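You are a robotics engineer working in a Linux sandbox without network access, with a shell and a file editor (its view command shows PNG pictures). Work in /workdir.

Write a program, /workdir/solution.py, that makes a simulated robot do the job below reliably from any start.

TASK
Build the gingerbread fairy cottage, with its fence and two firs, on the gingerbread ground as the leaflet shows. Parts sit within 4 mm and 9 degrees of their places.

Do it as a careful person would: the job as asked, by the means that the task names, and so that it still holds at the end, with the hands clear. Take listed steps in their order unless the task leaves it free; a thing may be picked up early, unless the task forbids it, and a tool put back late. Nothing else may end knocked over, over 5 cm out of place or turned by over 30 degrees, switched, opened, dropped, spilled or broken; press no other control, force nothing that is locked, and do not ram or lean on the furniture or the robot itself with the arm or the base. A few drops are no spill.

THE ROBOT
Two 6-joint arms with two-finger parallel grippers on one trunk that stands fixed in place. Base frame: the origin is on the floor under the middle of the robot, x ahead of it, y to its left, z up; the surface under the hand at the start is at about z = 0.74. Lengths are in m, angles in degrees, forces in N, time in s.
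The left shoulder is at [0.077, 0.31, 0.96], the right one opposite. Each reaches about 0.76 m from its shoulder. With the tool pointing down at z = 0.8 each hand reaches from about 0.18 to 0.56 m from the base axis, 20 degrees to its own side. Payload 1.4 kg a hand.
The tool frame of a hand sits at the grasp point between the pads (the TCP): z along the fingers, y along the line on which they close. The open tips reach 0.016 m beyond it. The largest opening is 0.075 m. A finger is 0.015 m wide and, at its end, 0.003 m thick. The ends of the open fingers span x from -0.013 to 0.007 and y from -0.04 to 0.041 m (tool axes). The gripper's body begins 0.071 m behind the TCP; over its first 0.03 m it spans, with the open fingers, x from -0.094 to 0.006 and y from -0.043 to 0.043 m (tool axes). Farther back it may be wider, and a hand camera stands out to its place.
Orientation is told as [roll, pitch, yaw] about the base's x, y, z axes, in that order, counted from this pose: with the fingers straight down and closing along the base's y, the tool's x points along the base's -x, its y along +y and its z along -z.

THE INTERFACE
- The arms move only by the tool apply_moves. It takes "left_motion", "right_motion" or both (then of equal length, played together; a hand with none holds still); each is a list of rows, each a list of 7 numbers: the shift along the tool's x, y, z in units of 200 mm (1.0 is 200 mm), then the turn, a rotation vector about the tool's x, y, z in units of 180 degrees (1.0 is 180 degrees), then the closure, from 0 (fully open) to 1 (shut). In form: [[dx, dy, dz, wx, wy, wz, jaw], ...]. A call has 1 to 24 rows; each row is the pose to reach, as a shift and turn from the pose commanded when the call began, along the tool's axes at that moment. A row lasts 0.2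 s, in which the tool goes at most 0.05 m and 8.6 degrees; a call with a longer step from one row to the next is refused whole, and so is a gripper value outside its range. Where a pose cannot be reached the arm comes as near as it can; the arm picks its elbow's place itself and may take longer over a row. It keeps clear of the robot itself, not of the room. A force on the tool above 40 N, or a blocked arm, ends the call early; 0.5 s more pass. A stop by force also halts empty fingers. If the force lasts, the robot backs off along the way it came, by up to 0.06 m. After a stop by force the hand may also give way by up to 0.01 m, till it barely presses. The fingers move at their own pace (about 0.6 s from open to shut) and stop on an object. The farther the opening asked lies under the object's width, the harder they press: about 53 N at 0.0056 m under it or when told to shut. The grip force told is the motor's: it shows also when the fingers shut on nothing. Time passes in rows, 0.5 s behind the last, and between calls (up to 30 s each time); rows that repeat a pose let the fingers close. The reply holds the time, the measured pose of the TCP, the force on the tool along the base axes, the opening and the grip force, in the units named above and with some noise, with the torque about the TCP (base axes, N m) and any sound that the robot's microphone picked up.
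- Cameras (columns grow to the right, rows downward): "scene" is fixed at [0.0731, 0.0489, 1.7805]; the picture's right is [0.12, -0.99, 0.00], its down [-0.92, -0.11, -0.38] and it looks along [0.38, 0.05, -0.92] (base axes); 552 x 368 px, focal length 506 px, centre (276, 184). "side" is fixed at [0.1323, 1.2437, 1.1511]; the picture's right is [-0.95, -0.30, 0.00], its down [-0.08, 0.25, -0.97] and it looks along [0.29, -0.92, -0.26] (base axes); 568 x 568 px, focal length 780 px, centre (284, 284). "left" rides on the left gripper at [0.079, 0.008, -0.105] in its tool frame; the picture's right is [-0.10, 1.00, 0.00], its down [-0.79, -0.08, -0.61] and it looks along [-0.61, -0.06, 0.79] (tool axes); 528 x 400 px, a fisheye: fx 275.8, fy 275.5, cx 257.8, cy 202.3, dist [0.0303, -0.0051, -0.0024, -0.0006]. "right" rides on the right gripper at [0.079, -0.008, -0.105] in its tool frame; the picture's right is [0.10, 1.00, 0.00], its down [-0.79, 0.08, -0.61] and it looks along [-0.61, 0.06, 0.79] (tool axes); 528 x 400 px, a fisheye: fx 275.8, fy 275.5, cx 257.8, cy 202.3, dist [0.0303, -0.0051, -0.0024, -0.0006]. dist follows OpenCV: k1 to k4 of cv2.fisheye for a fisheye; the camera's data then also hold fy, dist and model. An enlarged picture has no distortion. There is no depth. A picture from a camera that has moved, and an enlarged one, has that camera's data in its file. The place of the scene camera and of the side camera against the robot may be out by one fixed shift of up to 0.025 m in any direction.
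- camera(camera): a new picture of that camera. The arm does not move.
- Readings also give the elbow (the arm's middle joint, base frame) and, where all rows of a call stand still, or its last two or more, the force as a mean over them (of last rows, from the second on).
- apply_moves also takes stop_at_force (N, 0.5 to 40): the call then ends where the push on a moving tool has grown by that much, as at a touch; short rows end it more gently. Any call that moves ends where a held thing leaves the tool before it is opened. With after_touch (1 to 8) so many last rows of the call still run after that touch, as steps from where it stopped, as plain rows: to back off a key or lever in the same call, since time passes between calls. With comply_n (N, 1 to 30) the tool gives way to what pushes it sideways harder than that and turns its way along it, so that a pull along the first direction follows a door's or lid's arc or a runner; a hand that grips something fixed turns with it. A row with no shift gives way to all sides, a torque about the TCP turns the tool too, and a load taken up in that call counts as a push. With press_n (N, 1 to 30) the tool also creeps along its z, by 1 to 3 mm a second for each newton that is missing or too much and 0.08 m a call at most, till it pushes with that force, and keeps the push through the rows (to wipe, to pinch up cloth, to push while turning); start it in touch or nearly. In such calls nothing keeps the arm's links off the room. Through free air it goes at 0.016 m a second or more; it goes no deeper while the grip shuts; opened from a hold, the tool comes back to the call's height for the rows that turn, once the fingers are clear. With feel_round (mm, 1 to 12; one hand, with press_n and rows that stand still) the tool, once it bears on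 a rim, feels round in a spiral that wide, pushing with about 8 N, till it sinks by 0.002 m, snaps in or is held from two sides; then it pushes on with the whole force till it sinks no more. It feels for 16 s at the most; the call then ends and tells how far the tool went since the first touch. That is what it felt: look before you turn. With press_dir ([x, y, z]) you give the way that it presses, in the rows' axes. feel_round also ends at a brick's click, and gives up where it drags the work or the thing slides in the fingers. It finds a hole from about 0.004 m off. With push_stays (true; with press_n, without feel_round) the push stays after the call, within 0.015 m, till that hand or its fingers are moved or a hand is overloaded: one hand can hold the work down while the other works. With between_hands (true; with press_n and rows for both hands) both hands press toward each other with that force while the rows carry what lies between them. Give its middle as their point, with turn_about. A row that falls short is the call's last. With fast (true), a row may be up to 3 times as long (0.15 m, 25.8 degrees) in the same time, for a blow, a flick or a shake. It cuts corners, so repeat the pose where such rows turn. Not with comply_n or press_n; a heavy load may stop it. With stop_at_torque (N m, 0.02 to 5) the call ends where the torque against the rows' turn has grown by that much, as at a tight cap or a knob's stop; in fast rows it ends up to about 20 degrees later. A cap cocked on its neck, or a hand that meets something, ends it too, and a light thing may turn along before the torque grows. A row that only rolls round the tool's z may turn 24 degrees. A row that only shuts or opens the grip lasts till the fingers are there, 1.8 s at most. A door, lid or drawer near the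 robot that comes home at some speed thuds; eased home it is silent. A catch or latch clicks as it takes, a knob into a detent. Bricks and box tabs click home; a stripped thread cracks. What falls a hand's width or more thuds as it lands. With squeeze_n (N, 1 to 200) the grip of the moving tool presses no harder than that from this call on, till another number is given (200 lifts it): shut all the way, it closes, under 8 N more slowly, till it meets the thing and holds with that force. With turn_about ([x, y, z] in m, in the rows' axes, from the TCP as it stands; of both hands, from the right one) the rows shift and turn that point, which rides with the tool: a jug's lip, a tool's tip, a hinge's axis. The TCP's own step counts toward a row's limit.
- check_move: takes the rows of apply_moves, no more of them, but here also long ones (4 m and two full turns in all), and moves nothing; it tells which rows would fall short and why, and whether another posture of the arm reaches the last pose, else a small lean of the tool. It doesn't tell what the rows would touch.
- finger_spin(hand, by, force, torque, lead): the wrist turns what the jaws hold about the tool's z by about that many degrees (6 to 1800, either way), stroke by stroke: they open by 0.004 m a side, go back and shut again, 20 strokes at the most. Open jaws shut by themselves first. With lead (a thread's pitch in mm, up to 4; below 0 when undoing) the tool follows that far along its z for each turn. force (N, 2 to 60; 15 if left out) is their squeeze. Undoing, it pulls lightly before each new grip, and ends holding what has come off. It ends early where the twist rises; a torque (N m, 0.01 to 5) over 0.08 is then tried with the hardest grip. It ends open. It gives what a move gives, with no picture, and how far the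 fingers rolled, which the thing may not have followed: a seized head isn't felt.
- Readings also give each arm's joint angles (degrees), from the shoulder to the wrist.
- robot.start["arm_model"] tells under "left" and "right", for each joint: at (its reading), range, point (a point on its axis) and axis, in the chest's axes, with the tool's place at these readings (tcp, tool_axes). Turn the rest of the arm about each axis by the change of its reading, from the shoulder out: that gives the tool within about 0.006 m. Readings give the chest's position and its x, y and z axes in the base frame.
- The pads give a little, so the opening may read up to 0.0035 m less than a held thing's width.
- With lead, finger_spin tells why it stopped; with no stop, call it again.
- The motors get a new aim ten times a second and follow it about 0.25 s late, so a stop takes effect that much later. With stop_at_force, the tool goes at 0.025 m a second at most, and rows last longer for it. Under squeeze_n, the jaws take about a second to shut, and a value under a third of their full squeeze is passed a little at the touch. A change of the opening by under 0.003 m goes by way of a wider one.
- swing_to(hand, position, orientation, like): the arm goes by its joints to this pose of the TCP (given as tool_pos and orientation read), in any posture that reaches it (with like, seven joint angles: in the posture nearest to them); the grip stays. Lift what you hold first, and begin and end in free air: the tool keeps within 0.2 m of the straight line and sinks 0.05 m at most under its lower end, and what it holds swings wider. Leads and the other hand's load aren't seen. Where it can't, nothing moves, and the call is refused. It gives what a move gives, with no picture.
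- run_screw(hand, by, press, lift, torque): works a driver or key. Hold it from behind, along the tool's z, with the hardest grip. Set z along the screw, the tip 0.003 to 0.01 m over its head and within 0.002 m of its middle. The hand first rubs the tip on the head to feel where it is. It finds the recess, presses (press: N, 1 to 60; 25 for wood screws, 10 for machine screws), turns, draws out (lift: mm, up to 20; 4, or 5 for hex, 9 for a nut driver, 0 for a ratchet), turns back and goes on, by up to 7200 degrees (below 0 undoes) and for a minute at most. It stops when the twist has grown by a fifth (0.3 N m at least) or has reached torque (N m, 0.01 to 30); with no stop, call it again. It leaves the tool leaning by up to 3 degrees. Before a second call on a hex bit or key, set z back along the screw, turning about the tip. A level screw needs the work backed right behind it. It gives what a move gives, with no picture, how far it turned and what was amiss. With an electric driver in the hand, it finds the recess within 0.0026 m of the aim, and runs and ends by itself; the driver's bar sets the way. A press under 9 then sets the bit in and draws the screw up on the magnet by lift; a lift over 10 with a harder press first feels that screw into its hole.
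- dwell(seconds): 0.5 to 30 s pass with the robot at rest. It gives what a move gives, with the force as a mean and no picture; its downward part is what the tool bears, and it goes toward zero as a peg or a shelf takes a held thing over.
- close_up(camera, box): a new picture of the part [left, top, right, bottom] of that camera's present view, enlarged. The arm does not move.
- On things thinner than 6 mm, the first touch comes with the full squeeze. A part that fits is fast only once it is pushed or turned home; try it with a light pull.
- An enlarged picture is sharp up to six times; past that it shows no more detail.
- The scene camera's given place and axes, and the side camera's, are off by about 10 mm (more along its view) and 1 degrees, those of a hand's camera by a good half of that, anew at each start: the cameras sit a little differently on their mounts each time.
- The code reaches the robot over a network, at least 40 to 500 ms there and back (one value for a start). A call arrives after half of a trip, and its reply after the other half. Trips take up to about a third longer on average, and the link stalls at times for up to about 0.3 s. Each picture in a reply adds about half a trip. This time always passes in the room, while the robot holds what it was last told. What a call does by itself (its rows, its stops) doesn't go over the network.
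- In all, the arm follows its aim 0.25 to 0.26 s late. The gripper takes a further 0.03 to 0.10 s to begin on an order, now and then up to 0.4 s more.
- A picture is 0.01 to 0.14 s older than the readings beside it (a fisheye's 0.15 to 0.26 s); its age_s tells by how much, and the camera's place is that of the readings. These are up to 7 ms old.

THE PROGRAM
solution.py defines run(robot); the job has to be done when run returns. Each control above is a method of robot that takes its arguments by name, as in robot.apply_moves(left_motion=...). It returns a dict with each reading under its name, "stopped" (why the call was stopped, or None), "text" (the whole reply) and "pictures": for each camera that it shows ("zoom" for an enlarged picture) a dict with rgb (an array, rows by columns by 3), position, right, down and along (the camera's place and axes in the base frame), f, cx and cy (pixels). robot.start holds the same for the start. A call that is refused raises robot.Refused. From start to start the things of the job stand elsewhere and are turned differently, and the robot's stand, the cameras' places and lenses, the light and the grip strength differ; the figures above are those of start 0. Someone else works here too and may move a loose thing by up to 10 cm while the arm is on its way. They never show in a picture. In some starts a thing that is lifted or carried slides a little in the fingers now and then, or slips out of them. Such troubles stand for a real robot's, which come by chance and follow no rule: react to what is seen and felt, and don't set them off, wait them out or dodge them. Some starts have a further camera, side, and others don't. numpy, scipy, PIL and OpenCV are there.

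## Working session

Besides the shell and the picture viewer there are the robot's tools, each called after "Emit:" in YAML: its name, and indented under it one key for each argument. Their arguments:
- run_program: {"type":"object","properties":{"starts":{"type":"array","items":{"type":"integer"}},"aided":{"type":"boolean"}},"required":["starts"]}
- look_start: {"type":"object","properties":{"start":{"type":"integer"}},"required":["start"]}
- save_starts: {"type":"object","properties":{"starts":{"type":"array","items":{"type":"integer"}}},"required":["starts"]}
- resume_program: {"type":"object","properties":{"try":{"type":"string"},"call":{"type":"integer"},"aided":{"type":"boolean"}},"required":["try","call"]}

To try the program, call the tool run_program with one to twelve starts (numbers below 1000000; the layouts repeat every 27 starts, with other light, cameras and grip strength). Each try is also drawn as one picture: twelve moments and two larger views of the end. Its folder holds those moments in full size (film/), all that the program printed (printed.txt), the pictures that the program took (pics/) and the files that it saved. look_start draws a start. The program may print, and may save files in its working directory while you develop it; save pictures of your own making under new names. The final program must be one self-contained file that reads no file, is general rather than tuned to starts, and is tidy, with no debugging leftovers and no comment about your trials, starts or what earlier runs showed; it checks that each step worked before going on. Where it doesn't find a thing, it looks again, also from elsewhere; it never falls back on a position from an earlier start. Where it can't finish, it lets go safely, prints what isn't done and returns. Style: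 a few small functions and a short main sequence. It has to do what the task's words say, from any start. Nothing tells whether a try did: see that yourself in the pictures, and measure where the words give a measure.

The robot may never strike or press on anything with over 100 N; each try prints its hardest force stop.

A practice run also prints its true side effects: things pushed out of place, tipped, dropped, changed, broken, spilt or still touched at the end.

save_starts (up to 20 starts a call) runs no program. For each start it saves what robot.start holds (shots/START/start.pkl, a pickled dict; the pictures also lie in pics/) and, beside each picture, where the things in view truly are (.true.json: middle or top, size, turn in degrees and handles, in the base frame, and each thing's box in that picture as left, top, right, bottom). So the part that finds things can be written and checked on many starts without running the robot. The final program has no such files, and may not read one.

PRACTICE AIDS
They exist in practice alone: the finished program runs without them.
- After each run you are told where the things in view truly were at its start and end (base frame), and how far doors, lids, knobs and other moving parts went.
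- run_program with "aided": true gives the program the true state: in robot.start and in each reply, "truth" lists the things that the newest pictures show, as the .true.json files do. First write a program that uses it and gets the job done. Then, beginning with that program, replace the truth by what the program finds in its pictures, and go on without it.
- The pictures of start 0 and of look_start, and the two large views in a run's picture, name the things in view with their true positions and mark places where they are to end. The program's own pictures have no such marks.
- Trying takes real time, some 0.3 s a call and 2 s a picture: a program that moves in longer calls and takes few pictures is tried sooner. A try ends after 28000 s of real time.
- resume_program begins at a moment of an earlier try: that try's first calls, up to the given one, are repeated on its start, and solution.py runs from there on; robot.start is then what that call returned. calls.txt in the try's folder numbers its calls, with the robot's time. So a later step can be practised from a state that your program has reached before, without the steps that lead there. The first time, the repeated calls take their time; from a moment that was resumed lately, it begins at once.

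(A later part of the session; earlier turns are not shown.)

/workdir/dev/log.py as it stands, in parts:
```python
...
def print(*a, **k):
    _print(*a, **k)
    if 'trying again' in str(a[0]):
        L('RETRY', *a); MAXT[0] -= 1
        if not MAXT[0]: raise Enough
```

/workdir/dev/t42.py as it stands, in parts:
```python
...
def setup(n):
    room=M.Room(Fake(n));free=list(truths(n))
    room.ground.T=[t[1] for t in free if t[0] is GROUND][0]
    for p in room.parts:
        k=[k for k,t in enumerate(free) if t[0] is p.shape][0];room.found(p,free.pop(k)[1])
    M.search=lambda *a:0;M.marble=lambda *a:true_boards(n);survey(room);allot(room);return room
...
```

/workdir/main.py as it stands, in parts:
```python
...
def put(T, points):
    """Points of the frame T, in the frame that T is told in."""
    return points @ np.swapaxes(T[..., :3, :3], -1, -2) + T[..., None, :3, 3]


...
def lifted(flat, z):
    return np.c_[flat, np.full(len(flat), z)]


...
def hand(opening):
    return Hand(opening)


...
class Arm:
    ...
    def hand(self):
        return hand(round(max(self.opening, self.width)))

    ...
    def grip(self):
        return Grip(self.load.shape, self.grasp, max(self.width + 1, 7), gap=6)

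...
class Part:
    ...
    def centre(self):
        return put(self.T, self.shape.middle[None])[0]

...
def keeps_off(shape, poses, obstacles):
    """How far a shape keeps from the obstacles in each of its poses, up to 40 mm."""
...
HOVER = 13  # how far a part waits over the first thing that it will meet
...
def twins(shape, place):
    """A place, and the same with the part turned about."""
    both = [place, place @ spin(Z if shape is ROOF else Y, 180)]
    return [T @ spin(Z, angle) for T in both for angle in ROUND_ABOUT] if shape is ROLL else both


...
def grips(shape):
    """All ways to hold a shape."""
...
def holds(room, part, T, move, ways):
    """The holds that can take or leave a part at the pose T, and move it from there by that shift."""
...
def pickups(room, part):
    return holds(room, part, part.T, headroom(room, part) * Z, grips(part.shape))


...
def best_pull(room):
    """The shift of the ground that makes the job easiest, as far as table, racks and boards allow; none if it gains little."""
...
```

```bash
cd /workdir && cat dev/t42.py; cat dev/log.py; cat src/25_parts.py
```

```text
"planner only: for each layout the plans for all parts"
from fake import *
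np.set_printoptions(precision=0,suppress=True,linewidth=220)
def setup(n):
    room=M.Room(Fake(n));free=list(truths(n))
    room.ground.T=[t[1] for t in free if t[0] is GROUND][0]
    for p in room.parts:
        k=[k for k,t in enumerate(free) if t[0] is p.shape][0];room.found(p,free.pop(k)[1])
    M.search=lambda *a:0;M.marble=lambda *a:true_boards(n);survey(room);allot(room);return room
def chain_(h):
    t=''
    while isinstance(h,Hold): t+=f'{h.arm.name[0].upper()}{h.grip.width:.0f}';h=h.then
    return t
def walk(room):
    for part in room.parts:
        yield part
        part.T=room.ground.T@part.place;part.built=True
def counts(room,part):
    ways=grips(part.shape);S=holds(room,part,part.T,headroom(room,part)*Z,ways)
    G=[h for tw in twins(part.shape,part.place) for h in holds(room,part,room.ground.T@tw,(part.entry+HOVER)*Z,ways)]
    f=lambda H:' '.join(f'{k}x{v}' for k,v in sorted(collections.Counter(f'{h.arm.name[0].upper()}{h.grip.width:.0f}' for h in H).items()))
    return f'at {part.centre} S[{f(S)}] G[{f(G)}]'
import collections
if __name__=='__main__':
  for n in map(int,sys.argv[1:]):
    room=setup(n);t0=time.time();pull=best_pull(room);t0=time.time()-t0;T=room.ground.T
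    blocking=in_way(room,pull)
    if 1:
        room.ground.T=pose(pull)@T
        for p in blocking: p.T=p.T.copy();p.T[:2,3]=(340,-230) if p.shape is ROLL else (330,400)
    out=f'{n} {t0:.0f}s G{T[:2,3]} yaw {np.degrees(np.arctan2(T[1,0],T[0,0])):.0f} to{room.ground.T[:2,3]} {[p.shape.name[:4] for p in blocking]}';more=[]
    for part in walk(room):
        t=time.time();h=plan(room,part,0);out+=f' {part.shape.name[:4]}:{chain_(h)}'+(f'({h.cost:.0f})' if h else 'NONE')
        if not h: out+=' perch' if perch(room,part) is not None else ''
        if not h or h.cost>12: more.append(f'    {part.shape.name} {counts(room,part)}')
    print(out,*more,sep='\n',flush=True)
import sys
np.set_printoptions(precision=1, suppress=True, linewidth=200)
_log = open('log.txt', 'w'); _ms = open('meas.pkl', 'wb'); SPY = None; ROOM = None
def L(*a): print(f'{SPY.n:4d} {SPY.t:6.0f} cpu{time.process_time():4.0f}', *a, file=_log, flush=True)
def wrap(owner, name, after):
    old = owner[name] if isinstance(owner, dict) else getattr(owner, name)
    def new(*a, **k):
        try: r = old(*a, **k)
        except Trouble as e: L(name, 'TROUBLE', e); raise
        after(r, *a, **k); return r
    owner.__setitem__(name, new) if isinstance(owner, dict) else setattr(owner, name, new)
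G_ = globals()
def state(room):
    return dict(arms=[{k: getattr(a, k) for k in ('offset', 'base', 'mount', 'told_mount', 'aim', 'q', 'opening', 'width', 'grasp', 'lens')} for a in room.arms],
                loads=[room.parts.index(a.load) if a.load else None for a in room.arms], ground=room.ground.T, parts=[{k: v for k, v in vars(p).items() if k not in ('shape', 'th')} for p in room.parts], colours=room.handled, leaflet=room.leaflet, racks=room.racks, boards=room.boards, table=room.table)
def restore(room, s):
    for a, d, k in zip(room.arms, s['arms'], s['loads']): a.__dict__.update(d); a.load = None if k is None else room.parts[k]
    room.ground.T, room.leaflet = s['ground'], s['leaflet']
    room.handled = s['colours'] is True or isinstance(s['colours'], dict) and s['colours'] == DENTED
    for p, e in zip(room.parts, s['parts']): vars(p).update(e)
    if 'table' in s: room.racks, room.boards, room.table = s['racks'], s['boards'], s['table']
    elif room.parts[0].T is not None:
        room.racks = points_on(Part(next(p.shape for p in room.parts if p.shape.name == n), T) for n, T in s['racks']); e = points_on([room.ground, *room.parts])[:, :2]; e = np.r_[e, room.racks[:, :2]]; room.table = e.min(0), e.max(0)
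def keep(room, tag): L('STATE', tag); pickle.dump(state(room), open(f'state{SPY.n}.pkl', 'wb'))
def _snap(v, room, arm, *a): v.call = SPY.n; v.truth = SPY.truth
wrap(G_, 'snap', _snap)
_LASTFIT = [None]
wrap(G_, 'fit', lambda r, *a, **k: _LASTFIT.__setitem__(0, r))
_measure = measure
def measure(room, parts, views, **k):
    before = [p.T for p in parts]; ok = _measure(room, parts, views, **k); ag = _LASTFIT[0][1]
    L('measure', ok, [v.call for v in views], *[f'{p.shape.name} {np.array2string(a, precision=2)} moved {gap(b @ pose(p.shape.middle), p.T @ pose(p.shape.middle))}' for p, b, a in zip(parts, before, ag)])
    pickle.dump(dict(n=SPY.n, ok=ok, names=[p.shape.name for p in parts], before=before, squash=[p.squash for p in parts], after=[p.T for p in parts], views=[(v.call, v.T, v.range, [(getattr(s, 'name', None) or s.opening, T) for s, T in v.blockers]) for v in views]), _ms); _ms.flush()
    return ok
wrap(G_, 'best_pose', lambda r, shape, poses, views: r[1] > 0.8 and r[2] > .25 and L(' pose', shape.name, [getattr(v, 'call', 0) for v in views], put(r[0], shape.middle[None])[0], f'{r[1]:.2f} {r[2]:.2f}'))
wrap(G_, 'identify', lambda r, room, arm, wanted, lead, views: L('identify', lead.shape.name, r, 'left', sum(p.T is None for p in wanted)))
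def _plan(h, room, part, *a, **k):
    t = ''
    while isinstance(h, Hold): g = h.grip; t += f' {h.arm.name} w{g.width:.0f} tips {put(g.T, np.array([[0, 0, 16]]))[0]} z {np.array2string(g.T[:3, 2], precision=2)} cost {h.cost:.1f};'; h = h.then
    L('plan', part.shape.name, t)
wrap(G_, 'plan', _plan)
wrap(Arm, 'stroke', lambda r, arm, start, end, beyond, trim: L(f'  stroke passed {r[0]:.1f} sq {arm.width:.1f}/{arm.squeeze:.0f}', 'load' if arm.load else 'tool', gap(end @ inv(arm.grasp), arm.load.T) if arm.load else gap(end, arm.T), 'F', SPY.last[arm.name + '_contact_force']))
for _n in ('push_home', 'start_in', 'lay_on'):
    wrap(G_, _n, lambda r, arm, part, goal, *a, _n=_n: L('  ' + _n, r, gap(goal, part.T), 'F', SPY.last[arm.name + '_contact_force']))
def _seated(r, room, part):
    off = offset(room, part, part.shape.middle)
    if norm(off[:3]) < 60: L('seated', part.shape.name, r, off)
wrap(G_, 'seated', _seated)
wrap(G_, 'straighten', lambda r, room, part, v: L('straightened', part.shape.name))
wrap(G_, 'best_pull', lambda r, room: L('pull', r, room.ground.T[:2, 3], round(np.degrees(np.arctan2(room.ground.T[1, 0], room.ground.T[0, 0])))))
wrap(G_, 'bring_near', lambda r, room: keep(room, 'drawn'))
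wrap(G_, 'tow', lambda r, room, riders, ways, pull, v: L('towed', riders[0].shape.name, pull, riders[0].centre, [a.q - a.aim for a in room.arms]))
wrap(G_, 'let_go', lambda r, room, arm, g: L('  let_go', arm.name, round(arm.opening)))
for _n in ('approach', 'meeting', 'vantage', 'locate_ground', 'search_again', 'set_down'): wrap(G_, _n, lambda *a, **k: None)
def true_errors():
    things = [(t, *truth_pose(t)) for t in SPY.truth or ()]; G = [T for t, s, T in things if s is GROUND]; out = []
    for t, s, T in things if G else ():
        if s is None or s is GROUND: continue
        c = put(inv(G[0]), np.array([t['centre']]) * 1e3)[0]
        off = min((c - put(p, s.middle[None])[0] for step in LEAFLET for sh, p, _ in step if sh is s), key=norm)
        if norm(off) < 40: out.append(f"{s.name[:4]}{np.array2string(off, precision=0)}t{t['tilt']}")
    return ' '.join(out)
wrap(G_, 'carry_in', lambda r, room, part, *a, **k: L('TRUE', true_errors()))
wrap(G_, 'build', lambda r, room, part, **k: keep(room, ('checked ' if k else 'built ') + part.shape.name))
wrap(Arm, 'clasp', lambda r, arm, w, **k: L(f'  clasp {w:.0f} -> {arm.width:.1f}', SPY.last[arm.name + '_finger_force']))
wrap(G_, 'survey', lambda r, room: keep(room, 'surveyed'))
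wrap(G_, 'learn_arms', lambda r, room, lead: (keep(room, 'learnt'), L([(a.offset, gap(a.told_mount, a.mount)) for a in room.arms])))
_init = Room.__init__
def _roominit(self, robot):
    global ROOM
    _init(self, robot); ROOM = self
Room.__init__ = _roominit
_run = run
def run(robot):
    global SPY
    SPY = Spy(robot)
    try: _run(SPY)
    except Enough: pass
    except Exception: traceback.print_exc(file=sys.stdout)
    L('end'); print(f'end t={SPY.t:.0f} calls={SPY.n} cpu={time.process_time():.0f} built={sum(p.built for p in ROOM.parts)}', true_errors())
class Enough(Exception): pass
MAXT = [9]; _print = print
def print(*a, **k):
    _print(*a, **k)
    if 'trying again' in str(a[0]):
        L('RETRY', *a); MAXT[0] -= 1
        if not MAXT[0]: raise Enough
BEAD = 0.5  # height of an icing line's middle over its face
GABLE = mirrored((58, 0), (58, 29.5), (72, 47.6), (78, 64.4), (72.8, 69.5), (66.4, 63.1), (46.9, 82.6), (46.9, 40.6),
                 (37.6, 40.6), (37.6, 84), (35, 94.5), (0, 129.6))
GABLE_ICING = [[(-32.5, 90), (0, 122.5), (32.5, 90)], scallops(-30, 30, 84, 4, 5)]
HORNS = [(-62.5, 59, 31), (62.5, 59, 31)]  # from a gable's slot to the tip of its hook
DOORWAY_GABLE = Shape("doorway gable", [Prism("ginger", GABLE, [[(15.2, 14.3), (-15.2, 14.3), *arc(0, 46.6, 15.2, 180, 0, 6)]])],
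                      GABLE_ICING + [[(18, 11.7), (-18, 11.7), *arc(0, 47, 18, 180, 0, 6), (18, 11.7)]],
                      spans=[(0, 7, 90, 14), (36.5, 23, 0, 43), (-36.5, 23, 0, 43)], necks=HORNS)
WINDOW_GABLE = Shape("window gable", [Prism("ginger", GABLE, [arc(0, 52, 12.7, 360, 30, 11)])],
                     GABLE_ICING + [arc(0, 52, 15, 0, 360, 12)], spans=[(0, 21, 90, 42)], necks=HORNS)
WALL = Shape("wall", [Prism("ginger", mirrored((34, 0), (35.7, 1.7), (35.7, 30.8), (44.7, 30.8), (44.7, 1.7), (46.4, 0), (58, 0), (58, 60)))],
             [frame(0, 33.2, 14, 12.2), [(0, 21), (0, 45.4)], [(-14, 33.2), (14, 33.2)], scallops(-32, 32, 56.7, 4, 5.2)],
             spans=[(x, 30, 90, 60) for x in (-20, 0, 20)])
DOOR = Shape("door", [Prism("red", [(-15, 0), (15, 0), *arc(0, 42.6, 15, 0, 180, 6)])],
             [[(-10.2, 16.5), (10.2, 16.5), *arc(0, 42.9, 10.2, 0, 180, 6), (-10.2, 16.5)]],
             spans=[(0, 14, 0, 30), (0, 34, 0, 30)], necks=[(0, 29, 30)], step=1.5)
FENCE = Shape("fence", [Prism("ginger", mirrored((45, 0), (45, 39), (36, 50), (27, 39), (18, 50), (9, 39), (0, 50)))],
              [[(x, 15), (x, 41)] for x in range(-36, 37, 18)] + [[(-42, 31.7), (42, 31.7)]],
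              spans=[(x, 25, 90, 50) for x in (-18, 0, 18)])
FORK = Shape("forked fir half", [Prism("fir", mirrored((24, 0), (24, 12), *tiers(12), (10.7, 84), (6.6, 84), (4.6, 82), (4.6, 47.4)))],
             snow(12), spans=[(0, 43, 0, 56), (0, 4, 0, 48)], necks=[(0, 61, 38)])
POINT = Shape("pointed fir half", [Prism("fir", mirrored((4.6, 37.2), (4.6, 2), (6.6, 0), *tiers(0), (0, 92)))],
              snow(0) + [scallops(-11, 11, 68.8, 2, 5.2)], spans=[(0, 31, 0, 56), (0, 57, 0, 38)], necks=[(0, 49, 38)])
ROOF = Shape("roof", [Prism("cocoa", frame(0, 0, 46, 60)[:4]), Prism("red", arc(0, 0, 8.8, 0, 345, 23), low=3.5, high=18)],
             lattice(), step=4, faces=(1,))
ROLL = Shape("ridge roll", [Prism("wafer", arc(0, 0, 6.5, 0, 345, 23), low=-60, high=60)], covers=[])
RINGS = [(-55, 65, 61, 6), (-55, -15, 61, 6), (-76, -41, 6, 18), (0, -80, 48, 6), (95, 52, 27, 6), (98, -45, 27, 6)]
GROUND = Shape("ground", [Prism("lawn", [corner for k, (x, y) in enumerate(frame(0, 0, 140, 90)[:4])
                                         for corner in arc(x, y, 10, 90 * k - 90, 90 * k, 2)], low=-15.5, high=0)],
               [frame(*ring) for ring in RINGS], step=4, faces=(1,),
               covers=[lifted(frame(0, 0, 166, 116) + frame(0, 0, 146, 96), -19)])

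# The leaflet: each part, its place on the ground, and how far above that place it first meets something.
UPRIGHT, CROSSWISE = spin(X, 90), spin(Z, 90) @ spin(X, 90)
LEAFLET = [
    [(DOORWAY_GABLE, shift(-55, -15, -12) @ UPRIGHT, 12), (WINDOW_GABLE, shift(-55, 65, -12) @ UPRIGHT, 12)],
    [(WALL, shift(x, 25, 0) @ CROSSWISE, 80) for x in (-96.2, -13.8)],
    [(FENCE, shift(0, -80, -12) @ UPRIGHT, 12), (DOOR, shift(-76, -41, -12) @ CROSSWISE, 12)],
    [(ROOF, shift(-55 + 36 * side, 25, 86.8) @ spin(Y, 45 * side), 10) for side in (-1, 1)],
    [(ROLL, shift(-55, 25, 125) @ UPRIGHT, 12)],
    [(FORK, shift(x, y, -12) @ UPRIGHT, 12) for x, y, _, _ in RINGS[4:]],
    [(POINT, shift(x, y, 0) @ CROSSWISE, 72) for x, y, _, _ in RINGS[4:]]]
```

```bash
cd /workdir && cat src/50_room.py && cat dev/fake.py
```

```text
# ---------------------------------------------------------------- moving among the things

REST = np.array([-35, -10, 85, 80, 90, -30.0])
MARGIN = 18  # how far an arm keeps from things on its way


class Part:
    """A thing with its pose T, which is None while it is not found, and the place and entry that it is given."""

    def __init__(self, shape, T=None):
        self.shape, self.T, self.squash = shape, T, FIRM
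        self.place, self.entry, self.built = None, 0, False

    @property
    def centre(self):
        return put(self.T, self.shape.middle[None])[0]

    @property
    def on_table(self):
        return put(self.T, self.shape.cloud)[:, 2].min() < TABLE + 4


def keeps_off(shape, poses, obstacles):
    """How far a shape keeps from the obstacles in each of its poses, up to 40 mm."""
    middles = put(poses, shape.middle[None])[:, 0]
    reach = shape.radius + 40 + obstacles[:, 3]
    close = box_distance(obstacles[:, :3], middles.min(0), middles.max(0)) < reach
    obstacles, reach = obstacles[close], reach[close]
    which, point = np.nonzero(norm(obstacles[:, :3] - middles[:, None]) < reach)
    local = np.einsum("ni,nij->nj", obstacles[point, :3] - poses[which, :3, 3], poses[which, :3, :3])
    least = np.full(len(poses), 40.0)
    np.minimum.at(least, which, shape.distance(local) - obstacles[point, 3])
    return least


def leg(a, b):
    return np.linspace(a, b, int(np.abs(b - a).max() / 2) + 2)


def connect(start, goal, advance):
    """Postures that lead from start to goal, or None: trees grow from both ends, with less and less margin, until they meet."""
    trees, target = ([[start]], [[goal]]), goal
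    for turn in range(600):
        for tree in trees[::(-1) ** turn]:
            branch = min(tree, key=lambda branch: norm(branch[-1] - target))
            target = advance(branch[-1], target, max(MARGIN - turn / 25, MARGIN / 2))
            tree.append(branch + [target])
        if np.array_equal(trees[0][-1][-1], trees[1][-1][-1]):
            return trees[0][-1] + trees[1][-1][-2::-1]
        aloft = RANDOM.uniform(0.3, min(0.8 + turn / 10, 3)) * RANDOM.normal((0, -14, -3, 6, 0, 0), (8, 10, 12, 10, 10, 10))
        target = np.clip(start + np.clip(RANDOM.uniform(-0.3, 1.3), 0, 1) * (goal - start) + aloft, *(LIMITS + (8, -8)).T)
    return None


class Room:
    """The two arms and what is known to stand about."""

    def __init__(self, robot):
        self.arms = Arm(robot, "left"), Arm(robot, "right")
        self.ground, self.parts = Part(GROUND), [Part(shape) for step in LEAFLET for shape, _, _ in step]
        self.leaflet = self.racks = self.boards = np.zeros((0, 3))  # points on them
        self.table = None  # the corners of the part of it that is known
        self.handled = False  # from then on parts may be dented, or lie as they fell

    @property
    def floor(self):
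        """Nothing unknown stands higher than this."""
        lost = [part.shape for part in self.parts if part.T is None and part.shape not in (ROOF, ROLL)]
        return max([LAWN + 7] + [RACK + shape.cloud[:, 1].max() for shape in lost])

    def fence_off_leaflet(self):
        """Notes the nearest place where the leaflet can stand, leaning back behind the ground and the parts."""
        y, up = grid(self.ground.T[1, 3] + np.arange(-250, 451, 20), np.arange(0, 270, 20)).T
        foot = put(self.ground.T, grid((-160, 160), (-110, 110), (0,)))[:, 0].max() + 10 + 0 * y
        for part in self.known():
            foot = np.maximum(foot, (np.abs(y - part.centre[1]) < 150) * (put(part.T, part.shape.cloud)[:, 0].max() + 40))
        self.leaflet = np.c_[foot + 0.45 * up, y, TABLE + up]

    def other(self, arm):
        return self.arms[arm is self.arms[0]]

    def free_arm(self, y):
        """The arm for that side of the table, or the other if it holds something."""
        arm = self.arms[int(y < 40)]
        return self.other(arm) if arm.load else arm

    def holder(self, part):
        return next((arm for arm in self.arms if arm.load is part), None)

    def known(self, but=()):
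        return [part for part in self.parts if part.T is not None and part not in but]

    def blockers(self, but=()):
        return [(part.shape, part.T) for part in (self.ground, *self.parts) if part.T is not None and part not in but]

    def found(self, part, T):
        """Notes a part's pose. What is built moves with the ground."""
        if part is self.ground and part.T is not None:
            for other in self.known():
                other.T = T @ inv(part.T) @ other.T if other.built else other.T
        if part.shape is ROLL and not self.holder(part):
            T = T @ spin(Z, np.degrees(np.arctan2(-T[2, 0], T[2, 1])))
        part.T = T
        if self.holder(part):
            self.holder(part).grasp = inv(T) @ self.holder(part).T

    def things(self, but=()):
        """Points on the things to keep off, each with a radius."""
        return lifted(np.concatenate([self.leaflet] + [put(part.T, part.shape.cloud) for part in self.known(but)]), 0)

    def limbs(self, arm):
        """The same for an arm, as it stands and where it is bound."""
        poses = np.r_[[arm.T], arm.bound]
        return np.r_[lifted(put(poses, arm.hand.cloud).reshape(-1, 3), 0), lifted(arm.balls(arm.solve(poses)).reshape(-1, 3), 50)]

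    def obstacles(self, arm):
        return np.r_[self.things(but=[arm.load]), self.limbs(self.other(arm))]

    def clearance(self, arm, q, obstacles, at_work=None):
        """How far the arm and its load keep from the obstacles, the table and the trunk, at each of the joint angles.

        Given a hand at_work, it is told for that hand without a load, and the fingertips may go low.
        """
        T, balls, gripper = arm.tool(q), arm.balls(q), at_work or arm.hand
        least, outer = keeps_off(gripper, T, obstacles), [gripper.corners] + ([] if at_work else [gripper.tips])
        if arm.load and not at_work:
            outer.append(put(inv(arm.grasp), thin(arm.load.shape.cloud, 80)))
            least = np.minimum(least, keeps_off(arm.load.shape, T @ inv(arm.grasp), obstacles))
        x, y, z = np.moveaxis(put(T, np.concatenate(outer)), -1, 0)
        trunk = np.minimum(np.maximum(x - 150, z - 920), np.hypot(x - 70, np.abs(y) - 300) - 60)
        least = np.minimum(least, np.minimum(z - self.floor, np.minimum(trunk, x - 70)).min(-1))
        least = np.minimum(least, balls[..., 2].min(-1) - 45 - self.floor)
        high = obstacles[obstacles[:, 2] > 830]
        high = np.r_[high[high[:, 3] > 0], thin(high, 150)]
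        return np.minimum(least, (norm(balls[:, :, None] - high[:, :3]) - high[:, 3]).min((1, 2), initial=999) - 50)

    def route(self, arm, goal):
        """Joint angles that lead clear of everything to the goal, or None. Near its ends the way may be as tight as they are."""
        ends, obstacles = np.array([arm.aim, goal]), self.obstacles(arm)
        tight = self.clearance(arm, ends, obstacles) - 2

        def advance(a, b, margin):
            """How far the arm gets from a towards b."""
            path = leg(a, b)
            needed = np.minimum(margin, (tight + norm(path[:, None] - ends) * margin / 36).min(1))
            for k in range(0, len(path), 12):
                blocked = self.clearance(arm, path[k:k + 12], obstacles) < needed[k:k + 12]
                if blocked.any():
                    return path[max(k + blocked.argmax() - 3, 0)]
            return b

        ways = connect(*ends, advance)
        if ways is None:
            return None
        ways, path = [*np.linspace(ways[:-1], ways[1:], 3, endpoint=False, axis=1).reshape(-1, 6), goal], []
        while len(ways) > 1:
            k = next((k for k in range(len(ways) - 1, 1, -1) if advance(ways[0], ways[k], MARGIN) is ways[k]), 1)
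            path, ways = [*path, *leg(ways[0], ways[k])], ways[k:]

    def travel(self, arm, goal, rest=0):
        path = self.route(arm, goal)
        other = self.other(arm)
        if path is None and not other.load:
            self.park(other)
            path = self.route(arm, goal)
        if path is None:
            raise Trouble(f"no free way for the {arm.name} arm")
        arm.follow(path, rest=rest)

    def park(self, arm):
        if norm(arm.aim - REST) > 1:
            path = self.route(arm, REST)
            if path is None:
                raise Trouble(f"no free way back for the {arm.name} arm")
            arm.follow(path)

    def stands(self, arm, target, near, far, count=5000):
        """Random postures from which the arm's camera sees the target clear of its fingers, and the camera's places."""
        heading, dip, roll, up, aside = RANDOM.uniform((0, 95, 0, -24, -22), (360, 180, 360, -12, 22), (count, 5)).T
        camera = (pose(target) @ spin(Z, heading) @ spin(Y, dip) @ pose(np.outer(-RANDOM.uniform(near, far, count), Z))
                  @ spin(Z, roll) @ spin(X, up) @ spin(Y, aside))
        q = arm.solve(camera @ inv(arm.mount))
        fine = (ease(q) > 6) & (np.abs(q[:, 4] - 90) < 65)
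        return q[fine], camera[fine, :3, 3]


"kinematic stand-in for the robot: checks rows, gives blank pictures"
from dv import *
import os
class Refused(Exception): pass
class Fake:
    Refused=Refused
    def __init__(s,n):
        s.start=pickle.load(open(f'/workdir/shots/{n}/start.pkl','rb'));s.t=0;s.T={};s.w={'left':.075,'right':.075};s.mount={};s.calls=0
        for h in s.w:
            T=pose(np.array(s.start[h+'_tool_pos'])*1e3);T[:3,:3]=Rotation.from_euler('xyz',s.start[h+'_orientation'],degrees=True).as_matrix();s.T[h]=T@DOWN
            s.mount[h]=inv(s.T[h])@camera_pose(s.start['pictures'][h])
    def reply(s):
        r={'t':s.t,'stopped':None};s.calls+=1
        for h in s.w:
            r[h+'_tool_pos']=s.T[h][:3,3]/1e3;r[h+'_orientation']=Rotation.from_matrix((s.T[h]@inv(DOWN))[:3,:3]).as_euler('xyz',degrees=True);r[h+'_width']=s.w[h];r[h+'_contact_force']=[0,0,0];r[h+'_finger_force']=0
        return r
    def swing_to(s,hand,position,orientation): return s.reply()
    def dwell(s,seconds): return s.reply()
    def camera(s,camera): return {'pictures':{camera:s.start['pictures'][camera]}}
    def apply_moves(s,**kw):
        for h in s.w:
            if h+'_motion' in kw:
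                rows=np.array(kw[h+'_motion']);assert 1<=len(rows)<=24
                T=s.T[h]@nudge(np.r_[np.zeros((1,6)),rows[:,:6]]*(200,200,200,180,180,180));g=gap(T[:-1],T[1:])
                assert norm(g[:,:3]).max()<50 and norm(g[:,3:]).max()<8.6,g
                s.T[h]=T[-1];s.w[h]=.075*(1-rows[-1,6]);s.t+=.2*len(rows)+.8
        return s.reply()
    def close_up(s,camera,box):
        C=s.T[camera]@s.mount[camera];s.t+=2.5
        return {'pictures':{'zoom':dict(rgb=np.zeros((528,528,3),np.uint8),f=600,cx=264,cy=264,position=C[:3,3]/1e3,right=C[:3,0],down=C[:3,1],along=C[:3,2])}}

def true_boards(n):
    things={t['name']:t for cam in('scene','side') if os.path.exists(f'/workdir/shots/{n}/pics/000_{cam}.true.json') for t in json.load(open(f'/workdir/shots/{n}/pics/000_{cam}.true.json'))['things'] if 'board' in t['name']}
    if 'marble wafer board' not in things:
        d=[t for t in json.load(open(f'/workdir/shots/{n}/pics/000_scene.true.json'))['things']+json.load(open(f'/workdir/shots/{n}/pics/000_side.true.json'))['things'] if 'fence' in t['name'] or 'cottage door' in t['name']]
        c=np.mean([t['centre'] for t in d],0);things['w']=dict(centre=(c[0]-.1,c[1]+.01,.744),yaw=-90,size=(.16,.06,.008))
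    return np.concatenate([np.zeros((0,3))]+[put(pose(np.array(t['centre'])*1e3)@spin(Z,t['yaw']),grid(np.arange(-.5,.51,.05)*t['size'][0]*1e3,np.arange(-.5,.51,.1)*t['size'][1]*1e3,(4,))) for t in things.values()])
```

```bash
cd /workdir/dev && (timeout 500 python3 t42.py 2 > /tmp/a2.txt 2>&1 & timeout 500 python3 t42.py 6 > /tmp/a6.txt 2>&1; wait; cat /tmp/a2.txt /tmp/a6.txt)
```

```text
2 44s G[537. 172.] yaw -176 to[394. 112.] [] door:L31(1) wind:L31(2) wall:L7(7) wall:L7(7) fenc:R7(7) door:NONE perch roof:NONE roof:L18(1) ridg:R13(5) fork:R38(1) fork:R38(1) poin:R38L7R38(22) poin:R38L7R38(20)
    door at [ 486. -133.  775.] S[R30x5 R7x46] G[L7x33]
    roof at [376. 447. 758.] S[L18x116] G[]
    pointed fir half at [ 586. -128.  792.] S[R38x3] G[L38x10 L7x10 R38x6]
    pointed fir half at [ 602. -231.  792.] S[R38x3] G[L38x12 L7x5 R38x6]
6 44s G[402.  57.] yaw -165 to[335.  37.] [] door:L31(1) wind:L31(1) wall:L7(7) wall:L7(7) fenc:R7(5) door:NONE roof:L18(5) roof:L18(1) ridg:R13(3) fork:R38(1) fork:R38(1) poin:R38L7R38(21) poin:R7(9)
    door at [ 429. -195.  775.] S[R30x5 R7x45] G[L7x8]
    pointed fir half at [ 527. -176.  792.] S[R38x5 R7x52] G[L38x6 L7x3 R38x2]
```

```bash
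cd /workdir/dev && cat > t65.py <<'EOF'
"per-part rehearsal table"
from t42 import *
def table(room, grounds):
    trial, built = copy.copy(room), np.zeros((0, 4)); out=[[] for g in grounds]
    trial.leaflet = room.leaflet[:0]
    for k, part in enumerate(room.parts):
        trial.parts = room.parts[k:]
        starts = {(hold.arm, hold.grip) for hold in pickups(trial, part)}
        free = [(twin, [grip for grip in grips(part.shape) if keeps_off(hand(grip.opening), twin @ [grip.T, grip.away], built).min() > 2]) for twin in twins(part.shape, part.place)]
        trial.parts = []
        for n, ground in enumerate(grounds):
            goals = [hold for twin, ways in free for hold in holds(trial, part, ground @ twin, (part.entry + HOVER) * Z, ways)]
            out[n].append((len(goals),sum((goal.arm, goal.grip) in starts for goal in goals)))
        built = np.r_[built, lifted(put(part.place, part.shape.cloud), 0)]
    return out
n=int(sys.argv[1]);room=setup(n)
print(room.table,[ (p.shape.name[:4],p.centre[:2]) for p in room.parts])
def rh(room,grounds):
    T=table(room,grounds);c=[]
    for g,t in zip(grounds,T):
        c.append(sum(30*np.exp(-a/4)+6*np.exp(-b/2) for a,b in t));print(g[:2,3],f'{c[-1]:5.1f}',' '.join(f'{a:3d}/{b:<3d}' for a,b in t))
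    return np.array(c)
M.rehearse=rh
print(best_pull(room))
EOF
(timeout 500 python3 t65.py 2 > /tmp/a2.txt 2>&1 & timeout 500 python3 t65.py 6 > /tmp/a6.txt 2>&1; wait; cat /tmp/a2.txt /tmp/a6.txt)
```

```text
(array([ 324., -274.]), array([689., 656.])) [('door', array([605., 404.])), ('wind', array([655., 400.])), ('wall', array([501., 412.])), ('wall', array([551., 408.])), ('fenc', array([ 500., -229.])), ('door', array([ 486., -133.])), ('roof', array([376., 447.])), ('roof', array([437., 607.])), ('ridg', array([604., -14.])), ('fork', array([ 537., -135.])), ('fork', array([ 552., -238.])), ('poin', array([ 586., -128.])), ('poin', array([ 602., -231.]))]
[537. 172.] 170.2  58/3    42/2     0/0     0/0    32/0     0/0     0/0   304/107 248/2    74/0    78/7    28/0    26/2  
[394.  32.]  61.7 116/5   124/3     6/3    32/11   70/22   28/1     0/0   456/110 930/19   60/13   62/15   23/0    28/0  
[394.  52.]  61.7 122/5   122/3     6/3    30/11   68/20   33/1     0/0   456/112 942/19   60/12   58/15   23/0    28/0  
[394.  72.]  56.3 123/5   116/3    10/7    28/11   62/14   33/1     0/0   442/109 948/19   62/11   56/15   25/0    28/0  
[394.  92.]  54.7 128/5   112/3    14/11   22/11   58/10   33/1     0/0   446/111 958/19   64/10   52/15   27/0    28/0  
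[394. 112.]  55.6 126/5   106/3    14/11   22/11   52/4    33/1     0/0   442/111 1022/16   64/8    52/15   28/0    24/0  
[419.  32.]  87.5 108/5   110/3     0/0    28/9    66/20   30/1     0/0   448/109 860/17   72/15   72/21   19/0    27/1  
[419.  52.]  73.2 108/5   108/3     2/1    26/11   62/16   33/1     0/0   444/108 832/17   74/14   70/21   20/0    30/1  
[419.  72.]  73.4 116/5    98/3     2/1    22/11   56/10   33/1     0/0   446/113 824/14   71/12   66/21   21/0    26/1  
[419.  92.]  60.5 114/5    98/3     6/3    18/11   52/4    33/1     0/0   442/112 856/11   72/12   64/21   28/0    21/1  
[419. 112.]  65.7 118/5   102/3     6/3    18/11   48/0    33/1     0/0   444/114 890/11   72/10   60/21   26/0    24/1  
[444.  32.]  83.1  94/5    90/2     0/0    16/5    58/16   33/1     0/0   438/112 738/13   72/15   78/23   23/2    32/3  
[444.  52.]  82.3  98/5    90/2     0/0    20/9    52/10   33/1     0/0   436/112 758/10   73/13   66/23   26/2    27/3  
[444.  72.]  81.8  98/5    86/3     0/0    16/9    52/8    33/1     0/0   438/112 800/11   76/13   64/23   31/2    29/3  
[444.  92.]  83.9 100/5    80/3     0/0    16/11   46/2    33/1     0/0   438/113 822/11   72/9    66/23   30/2    29/3  
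[444. 112.]  89.2 102/5    80/3     0/0    16/11   44/0    33/1     0/0   432/112 820/10   72/8    64/23   28/1    28/3  
[469.  32.]  87.4  80/3    82/2     0/0     8/3    48/10   33/1     0/0   422/112 590/9    77/15   86/26   29/3    31/3  
[469.  52.]  87.0  82/3    80/2     0/0     8/4    48/8    33/1     0/0   422/112 588/10   82/15   80/26   31/3    26/3  
[469.  72.]  85.8  82/3    76/2     0/0    10/5    44/4    33/1     0/0   426/113 602/9    76/11   80/26   32/3    24/3  
[469.  92.]  88.6  88/4    72/2     0/0    14/9    40/0    33/1     0/0   420/112 644/7    76/10   78/26   32/3    25/3  
[469. 112.]  90.3  82/4    66/2     0/0    14/9    42/0    33/1     0/0   412/109 642/4    72/6    77/25   30/2    27/3  
[-143.  -60.    0.]
(array([ 218., -332.]), array([569., 498.])) [('door', array([501., 368.])), ('wind', array([550., 380.])), ('wall', array([400., 344.])), ('wall', array([448., 356.])), ('fenc', array([ 456., -288.])), ('door', array([ 429., -195.])), ('roof', array([266., 437.])), ('roof', array([270., 287.])), ('ridg', array([ 364., -176.])), ('fork', array([ 479., -190.])), ('fork', array([ 509., -290.])), ('poin', array([ 527., -176.])), ('poin', array([ 557., -276.]))]
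[402.  57.]  48.7 116/38  112/7    10/10   26/16   69/14    8/1     0/0   444/96  838/237  69/18  100/22   27/2    44/9  
[335.  -3.]  23.5 168/50  196/8    30/14   32/16   66/18    8/1     8/1   344/75  1322/527  36/8    51/7    13/0    20/6  
[335.  37.]  19.7 148/48  184/8    22/16   32/16   54/12    8/1    14/2   344/76  1256/422  38/8    49/7    11/0    23/6  
[335.  77.]  22.0 120/44  174/8    16/16   32/16   36/6    12/1    18/2   348/91  1106/286  38/8    45/7     7/0    16/3  
[335. 117.]  29.2 111/44  152/8    16/16   26/16   30/0    26/1    16/1   342/96  966/168  34/6    41/7     7/0    15/2  
[360.  17.]  23.3 160/41  174/7    16/14   32/16   70/19    8/1     6/0   426/85  1214/454  45/9    70/12   16/3    32/7  
[360.  57.]  24.3 131/43  158/8    14/14   32/16   52/13    8/1    10/1   428/92  1120/327  43/9    66/12    9/0    35/7  
[360.  97.]  28.1 126/44  134/8    16/16   26/16   42/3    24/1     8/0   430/104 962/206  36/7    60/12    7/0    26/4  
[385.  -3.]  51.6 148/36  156/6     6/6    36/14   88/24    8/1     0/0   448/84  1084/461  74/18   88/18   29/5    38/8  
[385.  37.]  47.4 124/38  134/7    10/10   32/16   72/18    8/1     0/0   452/94  998/330  66/18   84/16   24/4    42/8  
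[385.  97.]  26.9 114/40  118/8    14/14   22/16   56/6    24/1     4/0   444/108 910/178  54/13   76/16   15/1    38/6  
[410.  -3.]  65.0 116/29  122/6     2/2    34/12   80/22    8/1     0/0   448/81  928/377  90/22  108/26   36/5    42/9  
[410.  97.]  44.6 108/38  106/7    12/12   16/16   60/6    24/1     0/0   442/110 726/147  61/14   95/24   23/2    43/9  
[435.  -3.]  80.5 108/24   94/5     0/0    24/8    72/20    8/1     0/0   436/77  736/276 102/28  114/27   39/9    46/11 
[435.  37.]  66.0 102/28  100/6     2/2    20/14   68/14    8/1     0/0   438/96  632/195  87/24  108/26   31/3    48/11 
[435.  77.]  62.7  98/31   96/6     2/2    16/16   62/8    18/1     0/0   436/103 562/129  73/20  101/24   27/3    48/11 
[435. 117.]  53.7  98/35   94/6     6/6    16/16   52/2    30/1     0/0   432/114 608/79   58/12   90/24   19/1    44/9  
[460.  17.]  88.2  92/21   82/3     0/0     6/6    62/14    8/1     0/0   434/84  466/153 100/26  135/34   40/8    50/11 
[460.  57.]  83.3  88/25   82/5     0/0    10/10   58/8     8/1     0/0   422/96  414/84   81/23  131/33   33/5    50/11 
[460.  97.]  80.2  90/28   82/5     0/0    14/14   50/2    28/1     0/0   420/104 436/59   68/16  122/31   27/4    43/9  
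[-67. -20.   0.]
```

View /workdir/shots/2/pics/000_scene.png

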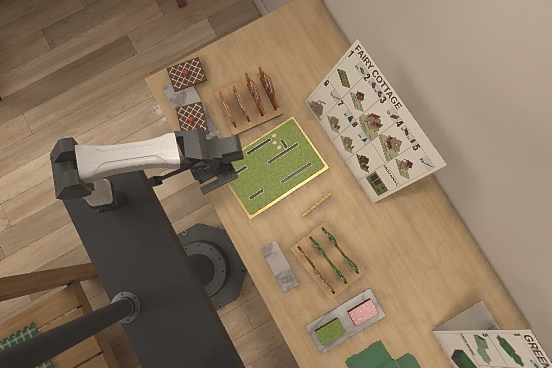

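```bash
cd /workdir && cat src/40_arm.py
```

```text
# ---------------------------------------------------------------- the arms

LIMITS = np.array([[-148, 173], [-88, 118], [34, 175], [-88, 88], [2, 178], [-118, 118]])
UPPER_ARM, FOREARM, KINK = 264, np.hypot(245, 60), np.arctan2(60, 245)
DOWN = spin(Y, 180)
WIDEST = 75
STICK = np.array([0.6, 1, 1.2, 1, 0.9, 0.9])  # how far each joint's aim has to move before the joint follows
LAG = np.array([0.08, 0.3, 0.1, 0.1, 0.2, 0.12])  # how far a slowly moving joint trails its aim


def chain(side, q):
    """The frames of shoulder, elbow, forearm's end, wrist and tool at the joint angles q."""
    q = np.moveaxis(q, -1, 0)
    shoulder = shift(60, 300 * side, 960) @ spin(Z, -side * q[0]) @ shift(20) @ spin(Y, q[1])
    elbow = shoulder @ shift(z=UPPER_ARM) @ spin(Y, q[2])
    bend = elbow @ shift(-60, 0, 245) @ spin(Y, q[3])
    wrist = bend @ shift(z=74) @ spin(X, side * (90 - q[4]))
    return shoulder, elbow, bend, wrist, wrist @ spin(Z, -side * q[5]) @ shift(44, 0, 166.5)


def joints(side, T):
    """The joint angles for tool poses; too far a pose gives a straight elbow."""
    x, y, z = np.moveaxis(put(T, np.array([[-44, 0, -166.5]]))[..., 0, :] - (60, 300 * side, 960), -1, 0)
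    turn = np.arctan2(y, x)
    R = spin(Z, -np.degrees(turn)) @ T
    pitch = np.arctan2(R[..., 0, 2], R[..., 2, 2]) % (2 * np.pi)
    lean, roll = np.arcsin(-R[..., 1, 2].clip(-1, 1)), np.arctan2(R[..., 1, 0], R[..., 1, 1])
    out, up = np.hypot(x, y) - 20 - 74 * np.sin(pitch), z - 74 * np.cos(pitch)
    fold = np.arccos(((out ** 2 + up ** 2 - UPPER_ARM ** 2 - FOREARM ** 2) / (2 * UPPER_ARM * FOREARM)).clip(-1, 1))
    lift = np.arctan2(out, up) - np.arctan2(FOREARM * np.sin(fold), UPPER_ARM + FOREARM * np.cos(fold))
    angles = -side * turn, lift, fold + KINK, pitch - lift - fold - KINK, np.pi / 2 - side * lean, -side * roll
    return np.degrees(np.stack(angles, -1))


def ease(q):
    """How many degrees the joints keep from their limits."""
    return np.minimum(q - LIMITS[:, 0], LIMITS[:, 1] - q).min(-1)


def box_distance(points, low, high):
    return np.maximum(np.subtract(low, points), points - high).max(-1)


class Hand:
    """The shape of a gripper with its camera, in the tool's frame."""
    middle, radius, covers = np.array([0, 0, -95]), 135, ()
    corners = np.r_[grid((-97, 7), (-45, 45), (-69, -100)), grid((65, 110), (-25, 25), (-95, -150)),
                    grid((-76, -12), (-32, 32), (-205,))]

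    def __init__(self, opening):
        self.opening = opening
        self.tips = grid((-7, 7), (-opening / 2 - 3, opening / 2 + 3), (16,))

    def distance(self, points):
        x, y, z = np.moveaxis(points, -1, 0)
        side, back = np.abs(y) - self.opening / 2, np.interp(z, (-62, -47, -26, 16), (-95, -65, -41, -7))
        finger = np.max([x - 7, 0.75 * (back - x), z - 16, -71 - z, -side, side - 3 - 0.15 * (16 - z)], 0)
        motor = np.max([np.hypot(x + 44, y) - 32, z + 100, -205 - z], 0)
        boxes = [box_distance(points, *ends) for ends in (((-97, -45, -100), (7, 45, -69)),
                 ((65, -25, -150), (110, 25, -95)), ((-44, -15, -145), (65, 15, -120)))]
        return np.min([finger, motor, *boxes], 0)

    def cloud(self):
        points = grid(np.arange(-97, 112, 8), np.arange(-56, 57, 8), np.arange(-200, 17, 8))
        fingers = grid((-6, 6), (-self.opening / 2 - 2, self.opening / 2 + 2), np.arange(16, -40, -5))
        return np.r_[points[np.abs(self.distance(points) + 3) < 4], self.tips, fingers]


@functools.cache
def hand(opening):
    return Hand(opening)


def camera_pose(picture):
    T = pose(np.multiply(picture["position"], 1000))
    T[:3, :3] = Rotation.from_matrix(np.transpose([picture[k] for k in ("right", "down", "along")])).as_matrix()
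    return T


class Arm:
    """One arm. q is what its motors read and aim is what they were last told; T is where the tool truly is."""

    def __init__(self, robot, name):
        self.robot, self.name, self.side = robot, name, 1 if name == "left" else -1
        self.offset, self.base = np.zeros(6), np.eye(4)
        self.load = self.grasp = None
        self.bound = np.zeros((0, 4, 4))  # poses of the tool that it is about to take
        self.read(robot.start)
        self.aim, self.opening = self.q, self.width
        self.lens = robot.start["pictures"][name]
        self.mount = self.told_mount = inv(self.T) @ camera_pose(self.lens)

    def told(self, q):
        return chain(self.side, q)[-1]

    def tool(self, q):
        return self.base @ self.told(q + self.offset)

    def solve(self, T):
        return joints(self.side, inv(self.base) @ T) - self.offset

    @property
    def T(self):
        return self.tool(self.q)

    @property
    def hand(self):
        return hand(round(max(self.opening, self.width)))

    @property
    def grip(self):
        return Grip(self.load.shape, self.grasp, max(self.width + 1, 7), gap=6)

    def balls(self, q):
        """The middles of balls of 50 mm radius that cover the links."""
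        _, elbow, bend, wrist, _ = (self.base @ link for link in chain(self.side, q + self.offset))
        return np.concatenate([put(elbow, np.array([[0, 0, -90], [0, 0, 0], [-60, 0, 70], [-60, 0, 150]])),
                               put(bend, np.array([[0, 0, 0], [-60, 0, 74]])), put(wrist, np.zeros((1, 3)))], -2)

    def call(self, control, **arguments):
        try:
            return getattr(self.robot, control)(**arguments)
        except self.robot.Refused as refusal:
            raise Trouble(f"the {self.name} arm refused: {refusal}") from refusal

    def read(self, reply):
        told = pose(np.multiply(reply[self.name + "_tool_pos"], 1000))
        told[:3, :3] = Rotation.from_euler("xyz", reply[self.name + "_orientation"], degrees=True).as_matrix()
        self.note(told @ DOWN)
        self.width, self.squeeze = reply[self.name + "_width"] * 1000, reply[self.name + "_finger_force"]

    def note(self, told):
        self.q = joints(self.side, told)
        if self.load:
            self.load.T = self.T @ inv(self.grasp)

    def anchor(self):
        """Tells the arm to stay where it is, so that its aim is known."""
        self.aim, T = self.q, self.told(self.q)
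        angles = Rotation.from_matrix((T @ inv(DOWN))[:3, :3]).as_euler("xyz", degrees=True)
        self.read(self.call("swing_to", hand=self.name, position=(T[:3, 3] / 1000).tolist(), orientation=angles.tolist()))

    def effort(self, path):
        """How much of a row each step from the present aim along the joint angles takes at full pace."""
        path = np.r_[[self.aim], path]
        T = self.told(path)
        steps = gap(T[:-1], T[1:])
        return np.max([norm(steps[:, :3]) / 46, norm(steps[:, 3:]) / 8, np.abs(np.diff(path, axis=0)).max(1) / 12], 0)

    def play(self, path, **options):
        """Plays joint angles, one set to a row unless the step is too long."""
        path = np.concatenate([np.linspace(a, b, int(0.96 * rows) + 2)[1:] for a, b, rows in zip([self.aim, *path], path, self.effort(path))])
        for part in np.array_split(path, -(-len(path) // 24)):
            steps = gap(self.told(self.aim), self.told(part)) / (200, 200, 200, 180, 180, 180)
            rows = np.c_[steps, np.full(len(steps), np.clip(1 - self.opening / WIDEST, 0, 1))]
            reply = self.call("apply_moves", **{self.name + "_motion": rows.tolist()}, **options)
            self.aim = part[-1]
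            self.read(reply)
            halted = reply["stopped"] or next((key for key in reply if "out of reach" in key), None)
            if halted:
                self.read(self.call("dwell", seconds=2))
                self.anchor()
            if self.load and self.squeeze < 1:
                lost, self.load = self.load, None
                raise Trouble(f"the {lost.shape.name} slipped out of the {self.name} hand")
            if halted:
                raise Trouble(f"the {self.name} arm was stopped: {halted}")

    def follow(self, path, pace=1.0, rest=0):
        """Goes along close-set joint angles, starting and ending gently."""
        marks = np.r_[0, np.cumsum(self.effort(path) + 1e-9)]
        rows = np.cumsum([0.5] + [1] * int(marks[-1] / pace) + [0.5] + [0] * rest)
        self.play(np.transpose([np.interp(rows / rows[-1] * marks[-1], marks, column) for column in np.r_[[self.aim], path].T]))

    def slide(self, T, pace=0.6, rest=0):
        """Takes the tool straight to the pose, or as far as the joints allow."""
        start = self.tool(self.aim)
        path = self.solve(start @ nudge(np.linspace(0, gap(start, T), 12)))
        possible = np.logical_and.accumulate(ease(path) >= min(ease(self.aim) - 0.1, 0))
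        self.follow(path[possible], pace, rest)
        if not possible.all():
            raise Trouble(f"the {self.name} arm is at the end of its reach")

    def stroke(self, start, end, beyond, trim):
        """Goes slowly from start to end and some mm beyond, so that every joint arrives with its friction taken up.

        trim is added to the joints' aim. Gives how far beyond the end the tool got, and the joints' miss apart from that.
        """
        way = unit(end[:3, 3] - start[:3, 3])
        first, last, far = self.solve(np.array([start, end, pose(way * beyond) @ end]))
        sense = np.where(last - first > -0.02, 1, -1)
        first -= sense * np.maximum(0, STICK - 0.6 * np.abs(last - first))
        self.play(np.r_[[first], np.linspace(first, last, 8), np.linspace(last, far, 4)[1:]] + sense * LAG + trim)
        passed = way @ (self.T - end)[:3, 3]
        return passed, self.solve(pose(way * passed) @ end) - self.q

    def jaws(self, opening, rows=1):
        self.opening = opening
        self.play([self.aim] * rows)

    def clasp(self, width, give):
        """Shuts the fingers slowly to give mm under the width, and further only if they do not press, for the parts crush.

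        Tells if they hold something. Where a part yields under them, the call ends early and is repeated.
        """
        for opening in width - np.arange(give, 3.7, 0.45):
            self.opening = opening
            for _ in range(3):
                with contextlib.suppress(Trouble):
                    self.play([self.aim] * 10, squeeze_n=7)
                    break
            if self.squeeze > 2:
                return self.width < width + 3
            self.jaws(width + 4)
        return False

    def photo(self, target, radius):
        """An enlarged picture of a ball of space."""
        x, y, z = put(inv(self.T @ self.mount), target[None])[0]
        size = np.array(self.lens["rgb"].shape[1::-1])
        spot = self.lens["f"] * np.arctan2(np.hypot(x, y), z) * unit(np.array([x, y])) + (self.lens["cx"], self.lens["cy"])
        half = np.clip(self.lens["f"] * np.arctan2(radius, norm(np.array([x, y, z]))), 40, 190)
        spot = spot.clip(half, size - half)
        box = np.r_[spot - half, spot + half].round().tolist()
        picture = self.call("close_up", camera=self.name, box=box)["pictures"]["zoom"]
        self.note(camera_pose(picture) @ inv(self.told_mount))
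        return picture
```

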